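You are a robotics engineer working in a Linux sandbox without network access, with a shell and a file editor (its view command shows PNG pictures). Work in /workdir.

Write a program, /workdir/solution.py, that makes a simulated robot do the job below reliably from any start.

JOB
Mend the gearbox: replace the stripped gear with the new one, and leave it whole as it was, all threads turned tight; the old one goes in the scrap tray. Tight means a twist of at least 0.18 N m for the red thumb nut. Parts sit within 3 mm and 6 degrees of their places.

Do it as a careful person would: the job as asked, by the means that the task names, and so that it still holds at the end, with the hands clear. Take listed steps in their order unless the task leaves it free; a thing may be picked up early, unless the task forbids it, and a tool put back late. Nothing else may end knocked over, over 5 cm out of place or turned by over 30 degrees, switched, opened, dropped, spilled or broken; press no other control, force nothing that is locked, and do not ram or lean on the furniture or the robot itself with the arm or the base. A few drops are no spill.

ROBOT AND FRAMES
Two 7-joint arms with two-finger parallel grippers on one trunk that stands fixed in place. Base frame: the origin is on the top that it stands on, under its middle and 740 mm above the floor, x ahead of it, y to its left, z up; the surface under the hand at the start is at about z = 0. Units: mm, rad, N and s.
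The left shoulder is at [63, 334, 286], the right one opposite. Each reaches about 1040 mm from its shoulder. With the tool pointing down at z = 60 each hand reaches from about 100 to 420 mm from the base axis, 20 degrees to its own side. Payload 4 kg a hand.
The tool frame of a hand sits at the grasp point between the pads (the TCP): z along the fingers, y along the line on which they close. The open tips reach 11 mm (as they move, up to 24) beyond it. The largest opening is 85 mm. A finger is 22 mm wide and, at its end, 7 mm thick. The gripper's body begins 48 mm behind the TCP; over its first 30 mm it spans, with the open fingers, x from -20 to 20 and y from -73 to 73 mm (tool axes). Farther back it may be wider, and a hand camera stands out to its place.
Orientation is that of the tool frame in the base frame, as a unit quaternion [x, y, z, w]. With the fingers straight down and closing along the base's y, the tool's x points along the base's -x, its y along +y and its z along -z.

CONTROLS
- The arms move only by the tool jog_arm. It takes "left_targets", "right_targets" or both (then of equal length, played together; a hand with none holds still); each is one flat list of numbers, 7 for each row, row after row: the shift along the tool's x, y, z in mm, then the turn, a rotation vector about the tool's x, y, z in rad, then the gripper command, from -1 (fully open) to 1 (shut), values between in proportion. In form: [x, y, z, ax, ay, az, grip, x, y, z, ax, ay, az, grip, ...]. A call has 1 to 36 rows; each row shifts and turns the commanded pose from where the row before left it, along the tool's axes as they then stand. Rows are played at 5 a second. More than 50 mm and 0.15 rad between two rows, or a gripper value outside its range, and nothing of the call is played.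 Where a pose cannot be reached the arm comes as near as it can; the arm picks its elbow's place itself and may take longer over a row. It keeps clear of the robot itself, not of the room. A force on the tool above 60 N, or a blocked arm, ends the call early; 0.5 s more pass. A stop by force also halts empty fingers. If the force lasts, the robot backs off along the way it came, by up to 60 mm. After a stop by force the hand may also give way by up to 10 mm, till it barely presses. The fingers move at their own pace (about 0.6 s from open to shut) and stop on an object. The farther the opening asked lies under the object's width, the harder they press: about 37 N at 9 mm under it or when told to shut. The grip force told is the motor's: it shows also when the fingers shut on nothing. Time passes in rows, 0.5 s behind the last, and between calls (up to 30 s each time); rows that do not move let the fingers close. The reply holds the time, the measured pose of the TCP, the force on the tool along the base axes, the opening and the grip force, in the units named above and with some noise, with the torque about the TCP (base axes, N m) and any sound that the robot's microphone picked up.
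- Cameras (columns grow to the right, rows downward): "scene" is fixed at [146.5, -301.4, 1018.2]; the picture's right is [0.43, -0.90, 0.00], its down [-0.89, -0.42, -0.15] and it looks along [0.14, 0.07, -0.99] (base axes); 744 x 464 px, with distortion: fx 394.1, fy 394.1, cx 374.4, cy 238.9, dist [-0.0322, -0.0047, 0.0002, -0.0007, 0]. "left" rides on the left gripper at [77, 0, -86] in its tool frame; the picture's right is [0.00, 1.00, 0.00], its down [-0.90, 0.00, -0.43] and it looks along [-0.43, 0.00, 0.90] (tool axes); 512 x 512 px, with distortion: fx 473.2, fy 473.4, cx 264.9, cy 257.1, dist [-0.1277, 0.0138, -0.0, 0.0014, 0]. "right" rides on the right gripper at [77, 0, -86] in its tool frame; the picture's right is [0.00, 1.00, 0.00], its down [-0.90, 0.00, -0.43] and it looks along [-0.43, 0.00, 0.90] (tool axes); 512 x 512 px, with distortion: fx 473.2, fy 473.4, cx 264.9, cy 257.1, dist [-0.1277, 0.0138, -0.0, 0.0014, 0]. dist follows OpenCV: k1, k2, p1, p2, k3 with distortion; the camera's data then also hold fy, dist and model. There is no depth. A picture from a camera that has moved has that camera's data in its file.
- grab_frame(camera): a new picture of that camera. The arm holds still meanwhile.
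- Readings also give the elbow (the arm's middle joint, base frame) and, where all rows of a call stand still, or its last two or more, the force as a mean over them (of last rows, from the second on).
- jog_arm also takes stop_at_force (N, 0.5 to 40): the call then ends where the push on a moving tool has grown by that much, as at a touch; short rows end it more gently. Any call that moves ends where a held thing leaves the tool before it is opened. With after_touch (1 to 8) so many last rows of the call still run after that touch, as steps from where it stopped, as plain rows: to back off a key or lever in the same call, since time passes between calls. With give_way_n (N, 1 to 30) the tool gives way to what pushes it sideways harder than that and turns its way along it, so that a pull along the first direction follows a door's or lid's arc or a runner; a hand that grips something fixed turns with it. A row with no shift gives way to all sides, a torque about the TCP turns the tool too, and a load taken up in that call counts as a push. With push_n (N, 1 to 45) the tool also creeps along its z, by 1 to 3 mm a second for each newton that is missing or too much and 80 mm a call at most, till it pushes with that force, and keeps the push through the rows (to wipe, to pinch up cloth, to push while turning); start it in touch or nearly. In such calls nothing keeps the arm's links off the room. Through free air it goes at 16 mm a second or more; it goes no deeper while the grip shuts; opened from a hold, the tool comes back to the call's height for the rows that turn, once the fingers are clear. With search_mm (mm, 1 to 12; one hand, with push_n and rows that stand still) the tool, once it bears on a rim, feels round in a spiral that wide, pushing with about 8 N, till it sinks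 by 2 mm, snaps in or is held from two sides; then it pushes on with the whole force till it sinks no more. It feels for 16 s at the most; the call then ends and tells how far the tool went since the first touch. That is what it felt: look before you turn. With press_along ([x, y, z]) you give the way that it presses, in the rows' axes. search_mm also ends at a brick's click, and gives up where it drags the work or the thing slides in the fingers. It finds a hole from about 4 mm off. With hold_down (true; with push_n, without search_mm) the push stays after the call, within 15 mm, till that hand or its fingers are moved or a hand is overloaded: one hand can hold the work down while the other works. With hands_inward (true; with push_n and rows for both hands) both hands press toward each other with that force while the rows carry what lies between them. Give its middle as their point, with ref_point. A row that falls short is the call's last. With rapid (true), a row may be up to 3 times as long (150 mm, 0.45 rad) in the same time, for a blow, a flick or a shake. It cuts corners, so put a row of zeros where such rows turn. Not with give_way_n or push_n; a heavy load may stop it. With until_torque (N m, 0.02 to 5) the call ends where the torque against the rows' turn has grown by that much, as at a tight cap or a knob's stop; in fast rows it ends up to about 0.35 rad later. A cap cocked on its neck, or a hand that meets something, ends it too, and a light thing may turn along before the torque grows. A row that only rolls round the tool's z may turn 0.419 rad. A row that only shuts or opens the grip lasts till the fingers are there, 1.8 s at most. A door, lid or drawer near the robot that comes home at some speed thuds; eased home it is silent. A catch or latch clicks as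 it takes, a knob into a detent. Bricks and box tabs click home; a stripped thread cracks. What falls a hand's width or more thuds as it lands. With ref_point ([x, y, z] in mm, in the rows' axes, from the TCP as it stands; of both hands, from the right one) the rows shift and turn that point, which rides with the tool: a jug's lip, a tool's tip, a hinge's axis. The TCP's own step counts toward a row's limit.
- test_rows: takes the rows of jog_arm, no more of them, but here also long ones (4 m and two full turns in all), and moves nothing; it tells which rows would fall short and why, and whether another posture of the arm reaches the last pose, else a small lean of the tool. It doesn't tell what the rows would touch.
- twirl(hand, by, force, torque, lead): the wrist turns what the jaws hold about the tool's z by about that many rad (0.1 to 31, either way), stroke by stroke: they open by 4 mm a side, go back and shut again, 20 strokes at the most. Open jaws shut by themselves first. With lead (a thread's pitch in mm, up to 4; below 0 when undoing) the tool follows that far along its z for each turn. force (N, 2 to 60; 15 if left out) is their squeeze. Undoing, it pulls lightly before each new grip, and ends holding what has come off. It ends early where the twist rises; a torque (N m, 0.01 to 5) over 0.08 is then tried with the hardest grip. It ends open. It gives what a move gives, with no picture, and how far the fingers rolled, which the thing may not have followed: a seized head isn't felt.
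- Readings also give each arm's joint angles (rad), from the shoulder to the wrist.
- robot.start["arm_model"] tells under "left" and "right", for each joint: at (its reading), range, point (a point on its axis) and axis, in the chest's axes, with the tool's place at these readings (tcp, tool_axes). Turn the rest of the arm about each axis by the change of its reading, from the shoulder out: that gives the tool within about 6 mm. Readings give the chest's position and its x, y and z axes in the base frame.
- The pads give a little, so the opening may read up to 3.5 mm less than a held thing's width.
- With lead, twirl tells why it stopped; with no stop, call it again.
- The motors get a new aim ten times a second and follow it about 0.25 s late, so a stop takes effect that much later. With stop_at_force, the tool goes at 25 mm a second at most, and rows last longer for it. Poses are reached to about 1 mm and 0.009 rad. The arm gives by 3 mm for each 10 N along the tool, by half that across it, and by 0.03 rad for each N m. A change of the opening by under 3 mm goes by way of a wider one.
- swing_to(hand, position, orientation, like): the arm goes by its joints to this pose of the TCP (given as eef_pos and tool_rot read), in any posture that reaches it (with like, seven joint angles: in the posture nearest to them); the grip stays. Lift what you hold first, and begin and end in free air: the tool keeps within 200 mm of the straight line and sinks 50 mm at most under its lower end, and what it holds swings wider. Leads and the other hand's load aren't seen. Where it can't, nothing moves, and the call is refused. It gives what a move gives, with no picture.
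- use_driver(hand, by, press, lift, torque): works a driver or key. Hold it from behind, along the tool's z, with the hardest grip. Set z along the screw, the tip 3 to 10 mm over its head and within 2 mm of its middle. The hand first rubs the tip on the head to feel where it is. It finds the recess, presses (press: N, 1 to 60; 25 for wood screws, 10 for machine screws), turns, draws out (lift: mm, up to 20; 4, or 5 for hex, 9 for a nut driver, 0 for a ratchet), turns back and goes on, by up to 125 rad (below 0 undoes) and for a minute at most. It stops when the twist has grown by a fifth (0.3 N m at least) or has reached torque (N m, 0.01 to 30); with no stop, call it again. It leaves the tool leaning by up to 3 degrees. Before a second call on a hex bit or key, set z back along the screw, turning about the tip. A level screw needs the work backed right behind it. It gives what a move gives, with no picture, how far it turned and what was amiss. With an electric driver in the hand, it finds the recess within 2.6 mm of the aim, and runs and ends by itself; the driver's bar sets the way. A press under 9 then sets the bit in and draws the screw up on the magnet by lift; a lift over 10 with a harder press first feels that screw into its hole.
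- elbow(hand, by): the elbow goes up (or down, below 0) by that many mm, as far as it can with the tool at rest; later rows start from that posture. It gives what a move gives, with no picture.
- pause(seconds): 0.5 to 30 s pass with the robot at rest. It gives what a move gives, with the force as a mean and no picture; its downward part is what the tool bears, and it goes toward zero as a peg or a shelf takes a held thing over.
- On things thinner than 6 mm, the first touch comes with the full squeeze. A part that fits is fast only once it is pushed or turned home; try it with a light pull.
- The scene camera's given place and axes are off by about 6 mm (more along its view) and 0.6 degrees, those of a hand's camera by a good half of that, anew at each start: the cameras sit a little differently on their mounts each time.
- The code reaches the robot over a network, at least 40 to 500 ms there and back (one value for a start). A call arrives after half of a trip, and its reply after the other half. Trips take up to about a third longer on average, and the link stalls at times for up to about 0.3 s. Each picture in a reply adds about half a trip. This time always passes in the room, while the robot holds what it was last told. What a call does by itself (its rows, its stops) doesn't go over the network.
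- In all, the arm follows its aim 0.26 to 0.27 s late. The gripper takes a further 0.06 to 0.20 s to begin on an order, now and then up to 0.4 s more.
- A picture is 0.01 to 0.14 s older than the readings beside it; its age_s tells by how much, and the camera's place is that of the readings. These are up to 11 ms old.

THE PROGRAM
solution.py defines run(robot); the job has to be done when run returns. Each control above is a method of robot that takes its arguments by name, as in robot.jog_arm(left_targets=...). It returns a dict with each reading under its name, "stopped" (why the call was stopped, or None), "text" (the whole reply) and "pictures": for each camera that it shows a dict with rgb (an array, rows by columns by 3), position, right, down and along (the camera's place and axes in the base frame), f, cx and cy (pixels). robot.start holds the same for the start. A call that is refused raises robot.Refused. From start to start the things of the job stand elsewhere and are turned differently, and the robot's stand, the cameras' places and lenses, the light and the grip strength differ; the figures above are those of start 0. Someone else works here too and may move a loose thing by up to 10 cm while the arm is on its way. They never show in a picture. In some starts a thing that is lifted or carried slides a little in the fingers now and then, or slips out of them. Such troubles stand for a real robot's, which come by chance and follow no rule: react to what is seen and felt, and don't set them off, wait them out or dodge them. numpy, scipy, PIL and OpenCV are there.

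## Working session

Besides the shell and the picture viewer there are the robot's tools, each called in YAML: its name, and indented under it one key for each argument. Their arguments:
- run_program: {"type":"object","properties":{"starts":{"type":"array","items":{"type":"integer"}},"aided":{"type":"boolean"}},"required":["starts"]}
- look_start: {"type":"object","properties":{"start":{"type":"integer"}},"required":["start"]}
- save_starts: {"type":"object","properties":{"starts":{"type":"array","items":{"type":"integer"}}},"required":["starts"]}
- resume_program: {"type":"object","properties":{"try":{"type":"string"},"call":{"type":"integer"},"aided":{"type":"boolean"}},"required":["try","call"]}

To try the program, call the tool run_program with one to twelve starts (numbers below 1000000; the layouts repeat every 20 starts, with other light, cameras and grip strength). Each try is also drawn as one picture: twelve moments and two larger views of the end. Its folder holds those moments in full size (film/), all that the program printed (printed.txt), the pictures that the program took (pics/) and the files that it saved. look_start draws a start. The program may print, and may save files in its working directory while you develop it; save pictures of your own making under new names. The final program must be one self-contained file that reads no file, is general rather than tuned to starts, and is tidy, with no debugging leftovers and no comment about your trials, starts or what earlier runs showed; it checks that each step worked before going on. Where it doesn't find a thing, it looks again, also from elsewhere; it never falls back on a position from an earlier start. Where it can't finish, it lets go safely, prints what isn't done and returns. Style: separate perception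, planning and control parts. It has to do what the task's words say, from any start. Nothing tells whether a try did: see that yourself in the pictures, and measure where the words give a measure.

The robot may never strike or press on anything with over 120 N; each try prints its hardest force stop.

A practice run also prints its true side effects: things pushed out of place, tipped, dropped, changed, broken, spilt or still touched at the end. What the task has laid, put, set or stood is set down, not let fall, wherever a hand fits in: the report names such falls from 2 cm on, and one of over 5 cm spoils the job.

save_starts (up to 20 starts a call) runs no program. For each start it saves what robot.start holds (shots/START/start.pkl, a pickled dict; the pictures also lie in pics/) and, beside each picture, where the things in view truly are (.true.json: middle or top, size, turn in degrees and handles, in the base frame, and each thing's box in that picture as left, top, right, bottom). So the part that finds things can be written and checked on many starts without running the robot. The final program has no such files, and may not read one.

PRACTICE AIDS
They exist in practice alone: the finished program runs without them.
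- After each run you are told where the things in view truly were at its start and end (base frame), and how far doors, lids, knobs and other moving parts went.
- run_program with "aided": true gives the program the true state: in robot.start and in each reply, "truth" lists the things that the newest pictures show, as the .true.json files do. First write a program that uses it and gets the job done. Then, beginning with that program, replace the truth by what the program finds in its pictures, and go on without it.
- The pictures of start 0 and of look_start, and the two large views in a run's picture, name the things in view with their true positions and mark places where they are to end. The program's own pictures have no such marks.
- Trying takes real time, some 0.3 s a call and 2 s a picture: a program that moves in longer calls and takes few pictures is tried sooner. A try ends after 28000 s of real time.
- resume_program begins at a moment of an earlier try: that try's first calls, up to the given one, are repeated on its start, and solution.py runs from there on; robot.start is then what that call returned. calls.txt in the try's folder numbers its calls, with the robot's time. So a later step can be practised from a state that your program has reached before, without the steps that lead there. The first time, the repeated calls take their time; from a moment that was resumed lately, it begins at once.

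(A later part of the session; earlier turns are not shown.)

```bash
cd /workdir; ls -la . src dev data data/runs; wc -l src/*.py dev/*.py
```

```text
.:
total 112
drwxr-xr-x  9 agent agent  4096 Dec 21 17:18 .
drwxr-xr-x 22 root  root   4096 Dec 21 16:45 ..
drwxr-xr-x  9 agent agent  4096 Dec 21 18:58 data
drwxr-xr-x  2 agent agent  4096 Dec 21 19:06 dev
drwxr-xr-x  2 agent agent  4096 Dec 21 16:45 pics
drwxr-xr-x 59 agent agent  4096 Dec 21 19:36 runs
drwxr-xr-x 22 agent agent  4096 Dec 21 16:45 shots
-rw-r--r--  1 agent agent 75661 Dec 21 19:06 solution.py
drwxr-xr-x  2 agent agent  4096 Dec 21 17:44 src
drwxr-xr-x  3 agent agent  4096 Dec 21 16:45 start0

data:
total 36
drwxr-xr-x 9 agent agent 4096 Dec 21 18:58 .
drwxr-xr-x 9 agent agent 4096 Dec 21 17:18 ..
drwxr-xr-x 2 agent agent 4096 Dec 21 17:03 008_start17
drwxr-xr-x 2 agent agent 4096 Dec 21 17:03 008_start18
drwxr-xr-x 2 agent agent 4096 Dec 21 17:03 008_start19
drwxr-xr-x 2 agent agent 4096 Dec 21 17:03 008_start2
drwxr-xr-x 2 agent agent 4096 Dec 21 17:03 008_start8
drwxr-xr-x 2 agent agent 4096 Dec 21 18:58 runs
drwxr-xr-x 2 agent agent 4096 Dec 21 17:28 survey

data/runs:
total 356208
drwxr-xr-x 2 agent agent     4096 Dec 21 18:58 .
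drwxr-xr-x 9 agent agent     4096 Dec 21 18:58 ..
-rw-r--r-- 1 agent agent 18304559 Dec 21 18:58 013_start0.pk
-rw-r--r-- 1 agent agent    12113 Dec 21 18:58 013_start0.txt
-rw-r--r-- 1 agent agent 29935188 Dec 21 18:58 013_start17.pk
-rw-r--r-- 1 agent agent    30777 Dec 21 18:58 013_start17.txt
-rw-r--r-- 1 agent agent 12848897 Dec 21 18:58 013_start4.pk
-rw-r--r-- 1 agent agent     8111 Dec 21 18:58 013_start4.txt
-rw-r--r-- 1 agent agent  5227915 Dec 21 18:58 013_start7.pk
-rw-r--r-- 1 agent agent     1634 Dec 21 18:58 013_start7.txt
-rw-r--r-- 1 agent agent 29035286 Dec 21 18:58 015_start1.pk
-rw-r--r-- 1 agent agent    20369 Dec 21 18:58 015_start1.txt
-rw-r--r-- 1 agent agent 23947790 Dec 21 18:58 015_start10.pk
-rw-r--r-- 1 agent agent    14244 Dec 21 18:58 015_start10.txt
-rw-r--r-- 1 agent agent 30007175 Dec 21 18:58 015_start11.pk
-rw-r--r-- 1 agent agent    19446 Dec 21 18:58 015_start11.txt
-rw-r--r-- 1 agent agent 11734860 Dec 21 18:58 015_start13.pk
-rw-r--r-- 1 agent agent    12520 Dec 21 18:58 015_start13.txt
-rw-r--r-- 1 agent agent 22938210 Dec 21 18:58 015_start16.pk
-rw-r--r-- 1 agent agent    16219 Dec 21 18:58 015_start16.txt
-rw-r--r-- 1 agent agent 31548779 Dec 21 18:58 015_start2.pk
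-rw-r--r-- 1 agent agent    26867 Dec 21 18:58 015_start2.txt
-rw-r--r-- 1 agent agent 20511547 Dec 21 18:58 015_start3.pk
-rw-r--r-- 1 agent agent    38042 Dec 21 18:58 015_start3.txt
-rw-r--r-- 1 agent agent 19315381 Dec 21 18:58 015_start5.pk
-rw-r--r-- 1 agent agent    10564 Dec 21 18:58 015_start5.txt
-rw-r--r-- 1 agent agent 31378921 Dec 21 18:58 015_start6.pk
-rw-r--r-- 1 agent agent    26343 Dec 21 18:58 015_start6.txt
-rw-r--r-- 1 agent agent 25928440 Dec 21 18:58 015_start7.pk
-rw-r--r-- 1 agent agent    17715 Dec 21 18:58 015_start7.txt
-rw-r--r-- 1 agent agent 20151916 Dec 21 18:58 015_start8.pk
-rw-r--r-- 1 agent agent    40282 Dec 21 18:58 015_start8.txt
-rw-r--r-- 1 agent agent 31561149 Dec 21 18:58 015_start9.pk
-rw-r--r-- 1 agent agent    26022 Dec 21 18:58 015_start9.txt

dev:
total 8832
drwxr-xr-x 2 agent agent    4096 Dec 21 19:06 .
drwxr-xr-x 9 agent agent    4096 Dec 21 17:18 ..
-rw-r--r-- 1 agent agent     164 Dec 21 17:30 S.py
-rw-r--r-- 1 agent agent 2019456 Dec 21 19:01 a.png
-rw-r--r-- 1 agent agent 2985172 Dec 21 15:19 all0.png
-rw-r--r-- 1 agent agent 3055381 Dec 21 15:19 all1.png
-rw-r--r-- 1 agent agent  859204 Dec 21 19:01 b.png
-rw-r--r-- 1 agent agent     127 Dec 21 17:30 build.py
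-rw-r--r-- 1 agent agent    4010 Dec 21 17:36 cal.pkl
-rw-r--r-- 1 agent agent     992 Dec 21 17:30 colours.py
-rw-r--r-- 1 agent agent    1077 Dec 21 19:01 db.py
-rw-r--r-- 1 agent agent    1770 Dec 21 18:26 f1.txt
-rw-r--r-- 1 agent agent    1797 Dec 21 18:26 f2.txt
-rw-r--r-- 1 agent agent    5523 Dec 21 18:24 fake.py
-rw-r--r-- 1 agent agent    3658 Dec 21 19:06 ins_exp.py
-rwxr-xr-x 1 agent agent     191 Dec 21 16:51 keep.sh
-rw-r--r-- 1 agent agent    2506 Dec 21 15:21 lib0.py
-rw-r--r-- 1 agent agent    3600 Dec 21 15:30 lib1.py
-rw-r--r-- 1 agent agent    1405 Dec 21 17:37 load.py
-rw-r--r-- 1 agent agent    3245 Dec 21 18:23 logging_wrap.py
-rwxr-xr-x 1 agent agent     161 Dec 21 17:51 mk.sh
-rw-r--r-- 1 agent agent    4180 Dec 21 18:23 oracle.py
-rw-r--r-- 1 agent agent     905 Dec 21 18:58 pk.py
-rw-r--r-- 1 agent agent     500 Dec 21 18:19 room_exp.py
-rw-r--r-- 1 agent agent     502 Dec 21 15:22 sheet.py
-rw-r--r-- 1 agent agent    3275 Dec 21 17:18 survey_exp.py
-rw-r--r-- 1 agent agent     633 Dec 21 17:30 t1.py
-rw-r--r-- 1 agent agent    1193 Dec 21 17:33 t2.py
-rw-r--r-- 1 agent agent     899 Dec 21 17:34 t3.py
-rw-r--r-- 1 agent agent     632 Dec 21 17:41 t4.py
-rw-r--r-- 1 agent agent     701 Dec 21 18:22 t5.py

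src:
total 88
drwxr-xr-x 2 agent agent  4096 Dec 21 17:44 .
drwxr-xr-x 9 agent agent  4096 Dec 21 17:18 ..
-rw-r--r-- 1 agent agent  9149 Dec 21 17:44 00_model.py
-rw-r--r-- 1 agent agent  6482 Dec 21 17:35 10_views.py
-rw-r--r-- 1 agent agent  5001 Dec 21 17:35 11_fit.py
-rw-r--r-- 1 agent agent  6917 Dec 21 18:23 12_survey.py
-rw-r--r-- 1 agent agent 14320 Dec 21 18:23 20_planning.py
-rw-r--r-- 1 agent agent  7545 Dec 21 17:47 30_control.py
-rw-r--r-- 1 agent agent 19344 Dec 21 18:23 40_job.py
   225 src/00_model.py
   134 src/10_views.py
    86 src/11_fit.py
   133 src/12_survey.py
   269 src/20_planning.py
   153 src/30_control.py
   388 src/40_job.py
     3 dev/S.py
     3 dev/build.py
    18 dev/colours.py
    13 dev/db.py
    74 dev/fake.py
    33 dev/ins_exp.py
    45 dev/lib0.py
    66 dev/lib1.py
    24 dev/load.py
    48 dev/logging_wrap.py
    65 dev/oracle.py
    18 dev/pk.py
    11 dev/room_exp.py
    10 dev/sheet.py
    52 dev/survey_exp.py
    12 dev/t1.py
    19 dev/t2.py
    19 dev/t3.py
    11 dev/t4.py
    11 dev/t5.py
  1943 total
```

```bash
cd /workdir; cat src/00_model.py src/10_views.py src/11_fit.py
```

```text
"""Mends the gearbox: takes it apart, scraps the stripped gear, and builds it up with the new one.

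The file has five parts: models of the things, perception, planning, control, and the job itself.
Units are mm, rad and N. A *stance* is a pose of a hand as (x, y, z, heading, lean): the heading is
the direction of the tool's x (the camera's side), the lean a turn about the line the fingers close on.
A part's pose is a 4 x 4 matrix whose origin is the middle of its underside and whose z is its axis.
"""
from dataclasses import dataclass
from functools import cached_property
from itertools import combinations, islice, permutations

import cv2
import numpy as np
from scipy.ndimage import distance_transform_edt, map_coordinates
from scipy.optimize import least_squares
from scipy.spatial.transform import Rotation

TURN = 2 * np.pi
UP = np.array([0.0, 0.0, 1.0])


class Stuck(Exception):
    """The job cannot go on."""


# ======================================================================================================
# Geometry and models
# ======================================================================================================

def wrap(angle, period=TURN):
    return (angle + period / 2) % period - period / 2


def direction(angle):
    return np.stack([np.cos(angle), np.sin(angle)], axis=-1)


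def bearing(vector):
    return np.arctan2(vector[1], vector[0])


def rigid(position=(0, 0, 0), rotvec=(0, 0, 0)):
    pose = np.eye(4)
    pose[:3, :3] = Rotation.from_rotvec(rotvec).as_matrix()
    pose[:3, 3] = position
    return pose


def upright(x, y, z=0.0, yaw=0.0):
    return rigid((x, y, z), (0, 0, yaw))


def yaw_of(pose):
    return bearing(pose[:2, 0])


def carried(pose, points):
    """The points, given in the pose's own axes, in the axes that the pose is given in."""
    return np.asarray(points, float) @ pose[:3, :3].T + pose[:3, 3]


def tool_frame(stance):
    x, y, z, heading, lean = stance
    c, s, cl, sl = np.cos(heading), np.sin(heading), np.cos(lean), np.sin(lean)
    return np.array([[c * cl, s, c * sl, x], [s * cl, -c, s * sl, y], [sl, 0, -cl, z], [0, 0, 0, 1]])


def stance_with(point_in_tool, point, heading, lean):
    """The stance that brings a point that rides with the tool to a point of the room."""
    offset = carried(tool_frame((0, 0, 0, heading, lean)), point_in_tool)
    return np.array([*(np.asarray(point) - offset), heading, lean])


def at_height(stance, z):
    return np.array([*stance[:2], z, *stance[3:]])


def raised(stance, by):
    return at_height(stance, stance[2] + by)


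def between(start, end, shift, turn):
    """Stances on the straight way to end, start left out, at most shift and turn apart."""
    way = np.asarray(end) - start
    count = int(np.ceil(max(np.linalg.norm(way[:3]) / shift, np.linalg.norm(way[3:]) / turn, 1e-6)))
    return [start + way * (i + 1) / count for i in range(count)]


OPEN = 85.0
HAND_CAMERA = np.array([77.0, 0.0, -86.0])


def finger_reach(opening):
    """How far the fingertips reach beyond the TCP; they swing on links of 56.7 mm."""
    return np.sqrt(56.7 ** 2 - (opening / 2 - 5.5) ** 2) - 32


def finger_bodies(opening, margin):
    """The two fingers as the corners of convex bodies in the tool frame."""
    tip = finger_reach(opening) + margin
    sections = [(0, 7), (8, 8), (20, 15), (45, 22), (60, 34)]
    return [np.array([(x * (11 + margin), side * (opening / 2 + y), tip - back)
                      for back, thick in sections for x in (-1, 1) for y in (-margin, thick + margin)])
            for side in (-1, 1)]


def hand_spheres(opening):
    """The hand and wrist as spheres (x, y, z, radius) in the tool frame."""
    tip, inner = finger_reach(opening), opening / 2
    spheres = [(0, y, -66, 18) for y in (-20, 0, 20)] + [(0, 0, z, 44) for z in range(-120, -330, -40)]
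    spheres += [(-42, 0, -103, 22), (82, 0, -99, 21), (55, 0, -115, 12), (62, -28, -150, 20), (62, 28, -150, 20)]
    for side in (-1, 1):
        for back in range(2, 43, 5):
            for across in (2, 5 if back < 8 else 12):
                spheres += [(x, side * (inner + across), tip - back, 2) for x in (-9, -3, 3, 9)]
        for x in (-7, 7):
            spheres += [(x, side * (inner + 20), tip - 50, 10), (x, side * (inner / 2 + 39), tip - 70, 12),
                        (x, side * 57, -72, 15)]
    return np.array(spheres, float)


@dataclass
class Solid:
    """An upright prism whose plan is a rectangle (half its sides given) grown by a radius."""
    pose: np.ndarray
    top: float
    radius: float = 0.0
    half: tuple = (0.0, 0.0)
    bottom: float = 0.0

    def flat_distance(self, points):
        local = np.abs((points[..., :2] - self.pose[:2, 3]) @ self.pose[:2, :2]) - self.half
        return np.linalg.norm(np.maximum(local, 0), axis=-1) + np.minimum(local.max(axis=-1), 0) - self.radius

    def distance(self, points):
        z = points[..., 2] - self.pose[2, 3]
        beside, over = self.flat_distance(points), np.maximum(z - self.top, self.bottom - z)
        return np.hypot(np.maximum(beside, 0), np.maximum(over, 0)) + np.minimum(np.maximum(beside, over), 0)


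@dataclass(frozen=True)
class Kind:
    name: str
    colour: str
    tiers: tuple            # stacked cylinders (radius, bottom, top)
    grip_width: float
    grip_height: float      # of the fingertips over the underside
    teeth: int = 0          # of the wheel
    pinion: bool = False    # a pinion stands on the wheel, and the fingers take that

    @property
    def radius(self):
        return max(tier[0] for tier in self.tiers)

    @property
    def height(self):
        return self.tiers[-1][2]

    def solids(self, pose):
        if pose[2, 2] < 0.95:
            middle = carried(pose, (0, 0, self.height / 2))
            reach = np.hypot(self.radius, self.height / 2)
            return [Solid(upright(*middle[:2]), middle[2] + reach, reach)]
        solids = [Solid(pose, top, radius, bottom=bottom) for radius, bottom, top in self.tiers]
        if self is COVER:
            solids.append(Solid(pose @ upright(-KNOB, 0), PLATE[2], half=(PLATE[0] / 2, PLATE[1] / 2)))
        return solids

    def spheres(self):
        """The part's outside as small spheres (x, y, z, radius) in its own frame."""
        ways = direction(np.arange(10) * TURN / 10)
        spheres = [(*(radius - 2) * way, z, 2) for radius, bottom, top in self.tiers
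                   for z in (bottom + 2, top - 2) for way in ways]
        if self is COVER:
            spheres += [(x - KNOB, y, 2.5, 2.5) for x in np.linspace(-1, 1, 15) * PLATE[0] / 2
                        for y in np.linspace(-1, 1, 7) * PLATE[1] / 2]
        return np.array(spheres + [(0, 0, 2, 2)])


NUT = Kind("thumb nut", "red", ((8, 0, 4), (13, 4, 18)), 25.5, 5.0)
COVER = Kind("cover", "black", ((11, 5, 29),), 22.0, 12.0)
LONG_SLEEVE = Kind("long sleeve", "steel", ((7.5, 0, 25),), 15.0, 10.0)
SHORT_SLEEVE = Kind("short sleeve", "brass", ((7.5, 0, 14),), 15.0, 3.0)
ORANGE_GEAR = Kind("orange gear", "orange", ((28, 0, 9), (12, 9, 23), (8, 23, 42)), 16.0, 26.0, 26)
GREEN_GEAR = Kind("green gear", "green", ((26, 0, 9), (14, 9, 20)), 27.5, 11.5, 24, True)
NEW_GEAR = Kind("new gear", "white", ((28, 0, 9), (14, 9, 20)), 27.5, 11.5, 26, True)
OLD_GEAR = Kind("stripped gear", "tan", ((28, 0, 9), (14, 9, 20)), 27.5, 11.5, 26, True)
PINION_TEETH = 12
PLATE, KNOB = (212.0, 92.0, 5.0), -13.0     # the cover's sheet, and how far from its middle the knob stands
TRAY = (130.0, 110.0, 35.0)
TRAY_FLOOR = 4.0

# The gearbox's frame lies on the table under the cover's middle; its x points to the single stud.
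STUDS = np.array([(-92.0, -32.0), (-92.0, 32.0), (92.0, 0.0)])
STUD_TOP, NUT_SEAT, PITCH = 79.0, 72.0, 1.0
NUT_TOPS = np.column_stack([STUDS, np.full(3, NUT_SEAT + NUT.height)])
MOTOR, SHAFTS, SHAFT_TOP = -69.0, (-30.6, 5.8, 44.2), 74.0
SEATS = {COVER: (KNOB, 0, 67), LONG_SLEEVE: (SHAFTS[0], 0, 41), SHORT_SLEEVE: (SHAFTS[1], 0, 52),
         ORANGE_GEAR: (SHAFTS[2], 0, 43), GREEN_GEAR: (SHAFTS[1], 0, 32),
         OLD_GEAR: (SHAFTS[0], 0, 21), NEW_GEAR: (SHAFTS[0], 0, 21)}


def housing_solids(box):
    """What stays of the gearbox when all its loose parts are off."""
    solids = [Solid(box, 21, half=(105, 56)), Solid(box @ upright(-40, 61), 23, half=(38, 12)),
              Solid(box @ upright(MOTOR, 0), 32, 14)]
    solids += [Solid(box @ upright(x, 0), 10, half=(14, 82)) for x in (-92, 88)]
    solids += [Solid(box @ upright(x, 0), SHAFT_TOP, 4) for x in SHAFTS]
    for stud in STUDS:
        solids += [Solid(box @ upright(*stud), 67, 7.5), Solid(box @ upright(*stud), STUD_TOP, 3)]
    return solids


def tray_solids(tray):
    long, wide = TRAY[0] / 2, TRAY[1] / 2
    return [Solid(tray @ upright(side * x, side * y), TRAY[2], 4, half) for side in (-1, 1)
            for x, y, half in ((long - 4, 0, (0, wide - 4)), (0, wide - 4, (long - 4, 0)))]


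@dataclass(eq=False)
class Part:
    kind: Kind
    seat: np.ndarray = None     # its place in the gearbox, as a pose in the room
    pose: np.ndarray = None     # where it was last known to be
    place: str = "seat"         # or "hand", "table", "tray"

# ======================================================================================================
# Perception
# ======================================================================================================

class Camera:
    """What is learnt about a camera: how it really sits on its mount, and its colour cast."""

    TABLE_TINT = np.array([-0.20, 0.0, 0.17])

    def __init__(self):
        self.mount = np.eye(4)
        self.calibrated = False
        self.casts = []

    def balanced(self, rgb):
        """The picture as floats, with the cast taken out that the blue table shows."""
        coarse = np.log(cv2.blur(rgb, (5, 5))[::4, ::4] + 1.0)
        tint = coarse - coarse[..., 1:2]
        table = (np.abs(tint - self.TABLE_TINT).max(axis=2) < 0.12) & (coarse[..., 1] > np.log(40))
        if table.mean() > 0.2:
            self.casts.append(np.median(tint[table], axis=0) - self.TABLE_TINT)
        cast = np.median(self.casts, axis=0) if self.casts else np.zeros(3)
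        return (rgb * np.exp(-cast)).astype(np.float32)


class View:
    """A picture with the place that it was taken from."""

    def __init__(self, picture, camera, tool=None, opening=None):
        self.camera, self.tool, self.opening = camera, tool, opening
        self.image = camera.balanced(picture["rgb"])
        axes = np.column_stack([picture["right"], picture["down"], picture["along"]])
        self.given = rigid(picture["position"], Rotation.from_matrix(axes).as_rotvec())
        self.matrix = np.array([[picture["f"], 0, picture["cx"]], [0, picture["fy"], picture["cy"]], [0, 0, 1]])
        self.distortion = np.array(picture["dist"], float)
        self.size = np.array(self.image.shape[1::-1])
        self._masks = {}

    @property
    def pose(self):
        return self.given @ self.camera.mount

    @property
    def eye(self):
        return self.pose[:3, 3]

    @cached_property
    def slopes(self):
        """How the logarithm of each colour changes from column to column, and from row to row."""
        levels = np.log(cv2.GaussianBlur(self.image, (0, 0), 0.8) + 20)
        return cv2.Sobel(levels, -1, 1, 0, scale=1 / 8), cv2.Sobel(levels, -1, 0, 1, scale=1 / 8)

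    def project(self, points, pose=None):
        """The pixels of points; those well out of view come out far outside the picture."""
        pose = self.pose if pose is None else pose
        local = (np.asarray(points, float) - pose[:3, 3]) @ pose[:3, :3]
        depth = np.maximum(local[..., 2], 1.0)
        x, y = local[..., 0] / depth, local[..., 1] / depth
        k1, k2, p1, p2, k3 = self.distortion
        r2 = x * x + y * y
        near = np.minimum(r2, 1.6)
        radial = 1 + near * (k1 + near * (k2 + near * k3))
        pixels = np.stack([x * radial + 2 * p1 * x * y + p2 * (r2 + 2 * x * x),
                           y * radial + 2 * p2 * x * y + p1 * (r2 + 2 * y * y)], axis=-1)
        pixels = pixels * self.matrix.diagonal()[:2] + self.matrix[:2, 2]
        return np.where(((local[..., 2] > 1) & (r2 < 4))[..., None], pixels, -1e4)

    def on_plane(self, pixels, z):
        """The points at height z that the pixels show."""
        pixels = np.asarray(pixels, float)
        flat = cv2.undistortPoints(pixels.reshape(-1, 1, 2), self.matrix, self.distortion)[:, 0]
        rays = np.column_stack([flat, np.ones(len(flat))]) @ self.pose[:3, :3].T
        points = self.eye + rays * ((z - self.eye[2]) / np.minimum(rays[:, 2], -1e-3))[:, None]
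        return points.reshape(*pixels.shape[:-1], 3)

    def scale_at(self, point):
        """Pixels to the mm."""
        return self.matrix[0, 0] / max((np.asarray(point) - self.eye) @ self.pose[:3, 2], 1.0)

    def inside(self, pixels, border=0):
        return np.all((pixels >= border) & (pixels <= self.size - 1 - border), axis=-1)

    def at(self, mask, points):
        """A mask's values at points of the room; False out of view."""
        pixels = self.project(points)
        inside = self.inside(pixels)
        columns, rows = np.moveaxis(np.where(inside[..., None], pixels, 0).round().astype(int), -1, 0)
        return inside & mask[rows, columns].astype(bool)

    def drawn(self, *bodies):
        """The mask of convex bodies, each given by points."""
        mask = np.zeros(self.image.shape[:2], np.uint8)
        for points in bodies:
            pixels = self.project(points)
            pixels = pixels[pixels[:, 0] > -1e4]
            if len(pixels) > 2:
                cv2.fillConvexPoly(mask, cv2.convexHull((pixels * 16).round().astype(np.int32)), 1, shift=4)
        return mask.astype(bool)

    def mask(self, name):
        """The pixels of a colour that the fingers don't cover; or those that they do."""
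        if name not in self._masks:
            if name != "fingers":
                self._masks[name] = colour_mask(self.image, name) & ~self.mask("fingers")
            else:
                bodies = [] if self.tool is None else finger_bodies(self.opening, 0.3 if self.camera.calibrated else 4)
                self._masks[name] = self.drawn(*(carried(self.tool, body) for body in bodies))
        return self._masks[name]

    def blobs(self, colour, least=12):
        """The patches of a colour, each as the pixels of its outline."""
        mask = cv2.morphologyEx(self.mask(colour).astype(np.uint8), cv2.MORPH_CLOSE, np.ones((3, 3), np.uint8))
        outlines, _ = cv2.findContours(mask, cv2.RETR_EXTERNAL, cv2.CHAIN_APPROX_NONE)
        return [outline[:, 0].astype(np.float32) for outline in outlines if cv2.contourArea(outline) >= least]


def colour_mask(image, colour):
    smooth = cv2.GaussianBlur(image, (0, 0), 1.5 if colour == "table" else 0.8)
    red, green, blue = np.moveaxis(np.log(smooth + 4), 2, 0)
    warmth, level = red - blue, smooth.max(axis=2)
    if colour == "table":
        return (warmth < -0.16) & (warmth > -0.62) & (np.abs(green - (red + blue) / 2 - 0.015) < 0.06) & (level > 38)
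    if colour == "red":
        return (red - green > 0.5) & (green - blue < 0.25) & (level > 40)
    if colour == "orange":
        return (red - green > 0.35) & (green - blue > 0.3) & (level > 45)
    if colour == "yellow":
        return (red - green > 0.1) & (red - green < 0.55) & (green - blue > 0.65) & (level > 40)
    if colour == "green":
        return (green - red > 0.25) & (green - blue > 0.1) & (level > 30)
    if colour == "white":
        return (warmth > -0.08) & (warmth < 0.4) & (level > 70)
    raise ValueError(colour)


class Outline:
    """Edges of a part in its own frame, as short arcs: points and outward normals, each arcs x 5 x 3.
    Arcs with the same ring number belong to one edge, which blur may show a little wider or narrower."""

    def __init__(self, points, normals, rings):
        self.points, self.normals, self.rings = points, normals, rings

    @classmethod
    def circle(cls, radius, z, arcs=12, middle=(0, 0)):
        angles = (np.arange(arcs)[:, None] + np.linspace(0.1, 0.9, 5)) * TURN / arcs
        normals = np.dstack([direction(angles), np.zeros_like(angles)])
        return cls(radius * normals + [*middle, z], normals, np.zeros(arcs, int))

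    def __add__(self, other):
        return Outline(np.vstack([self.points, other.points]), np.vstack([self.normals, other.normals]),
                       np.append(self.rings, other.rings + self.rings.max(initial=-1) + 1))

    def __getitem__(self, chosen):
        return Outline(self.points[chosen], self.normals[chosen], self.rings[chosen])

    def shown(self, view, pose):
        """The arcs that are in the picture and not behind the fingers."""
        points = carried(pose, self.points)
        return self[(view.inside(view.project(points), 4) & ~view.at(view.mask("fingers"), points)).all(axis=1)]

    def pixels(self, view, pose):
        """Where the points show, their normals in the picture, and the pixels to the mm along those."""
        points, normals = carried(pose, self.points), self.normals @ pose[:3, :3].T
        pixels = view.project(points)
        along = view.project(points + 0.1 * np.cross(pose[:3, 2], normals)) - pixels
        across = np.stack([-along[..., 1], along[..., 0]], axis=-1)
        across /= np.linalg.norm(across, axis=-1, keepdims=True) + 1e-9
        scale = 10 * np.sum((view.project(points + 0.1 * normals) - pixels) * across, axis=-1)
        return pixels, across * np.sign(scale)[..., None], np.abs(scale)


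def edge_contrast(view, pixels, normals):
    """How strongly the colour steps across each arc, for any number of sets of arcs."""
    flat = pixels.reshape(-1, *pixels.shape[-3:]).reshape(-1, pixels.shape[-3] * 5, 2).astype(np.float32)
    slopes = [cv2.remap(slope, flat[..., 0], flat[..., 1], cv2.INTER_LINEAR).reshape(*pixels.shape[:-1], 3)
              for slope in view.slopes]
    return np.linalg.norm((slopes[0] * normals[..., :1] + slopes[1] * normals[..., 1:]).mean(axis=-2), axis=-1)


def search_outline(view, outline, pose, reach, axes=None):
    """The pose, shifted by up to reach along two axes, at which the outline lies best on edges."""
    axes = pose[:3, :2].T if axes is None else np.asarray(axes)
    pixels, normals, _ = outline.pixels(view, pose)
    step = max(0.4, 1 / view.scale_at(pose[:3, 3]))
    span = np.arange(-reach, reach + step / 2, step)
    shifts = np.stack(np.meshgrid(span, span), axis=-1).reshape(-1, 2)
    shifts = shifts[np.linalg.norm(shifts, axis=1) <= reach] @ axes
    points = carried(pose, outline.points)
    scores = np.concatenate([
        np.tanh(edge_contrast(view, view.project(points + some[:, None, None]), normals) / 0.15).mean(axis=1)
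        for some in np.array_split(shifts, len(shifts) // 1000 + 1)])
    return rigid(shifts[np.argmax(scores)]) @ pose


def fit_outline(view, outline, pose_of, spreads, faint=0.02):
    """Fits pose_of(parameters), each expected within its spread of 0, to the edges in the view.
    Gives the parameters and the share of the arcs that then lie on an edge."""
    parameters, widenings = np.zeros(len(spreads)), np.zeros(outline.rings.max(initial=0) + 1)
    if len(outline.rings) < 4:
        return parameters, 0.0
    for window in (3.0, 2.0, 1.5):
        pixels, normals, scale = outline.pixels(view, pose_of(parameters))
        offsets = np.linspace(-window, window, 25)[:, None] + widenings[outline.rings] * scale.mean(axis=1)
        contrast = edge_contrast(view, pixels + offsets[..., None, None] * normals, normals)
        peaks = (contrast[1:-1] > contrast[:-2]) & (contrast[1:-1] >= contrast[2:]) & (contrast[1:-1] > faint)
        appeal = peaks * contrast[1:-1] * np.hanning(31)[4:-4, None]
        best, found = np.argmax(appeal, axis=0) + 1, peaks.any(axis=0)
        seen = offsets[best, np.arange(len(best))]

        def errors(values):
            moved = view.project(carried(pose_of(values[:len(spreads)]), outline.points)) - pixels
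            misses = np.sum(moved * normals, axis=-1).mean(axis=1) - seen
            misses += values[len(spreads):][outline.rings] * scale.mean(axis=1)
            return np.concatenate([misses * found, 0.3 * values[:len(spreads)] / spreads, 4 * values[len(spreads):]])

        fit = least_squares(errors, [*parameters, *widenings], loss="cauchy", f_scale=0.6, max_nfev=15,
                            x_scale=[*spreads, *np.full(len(widenings), 0.2)])
        parameters, widenings = fit.x[:len(spreads)], fit.x[len(spreads):]
    return parameters, np.mean(found & (np.abs(fit.fun[:len(found)]) < 0.8))
```

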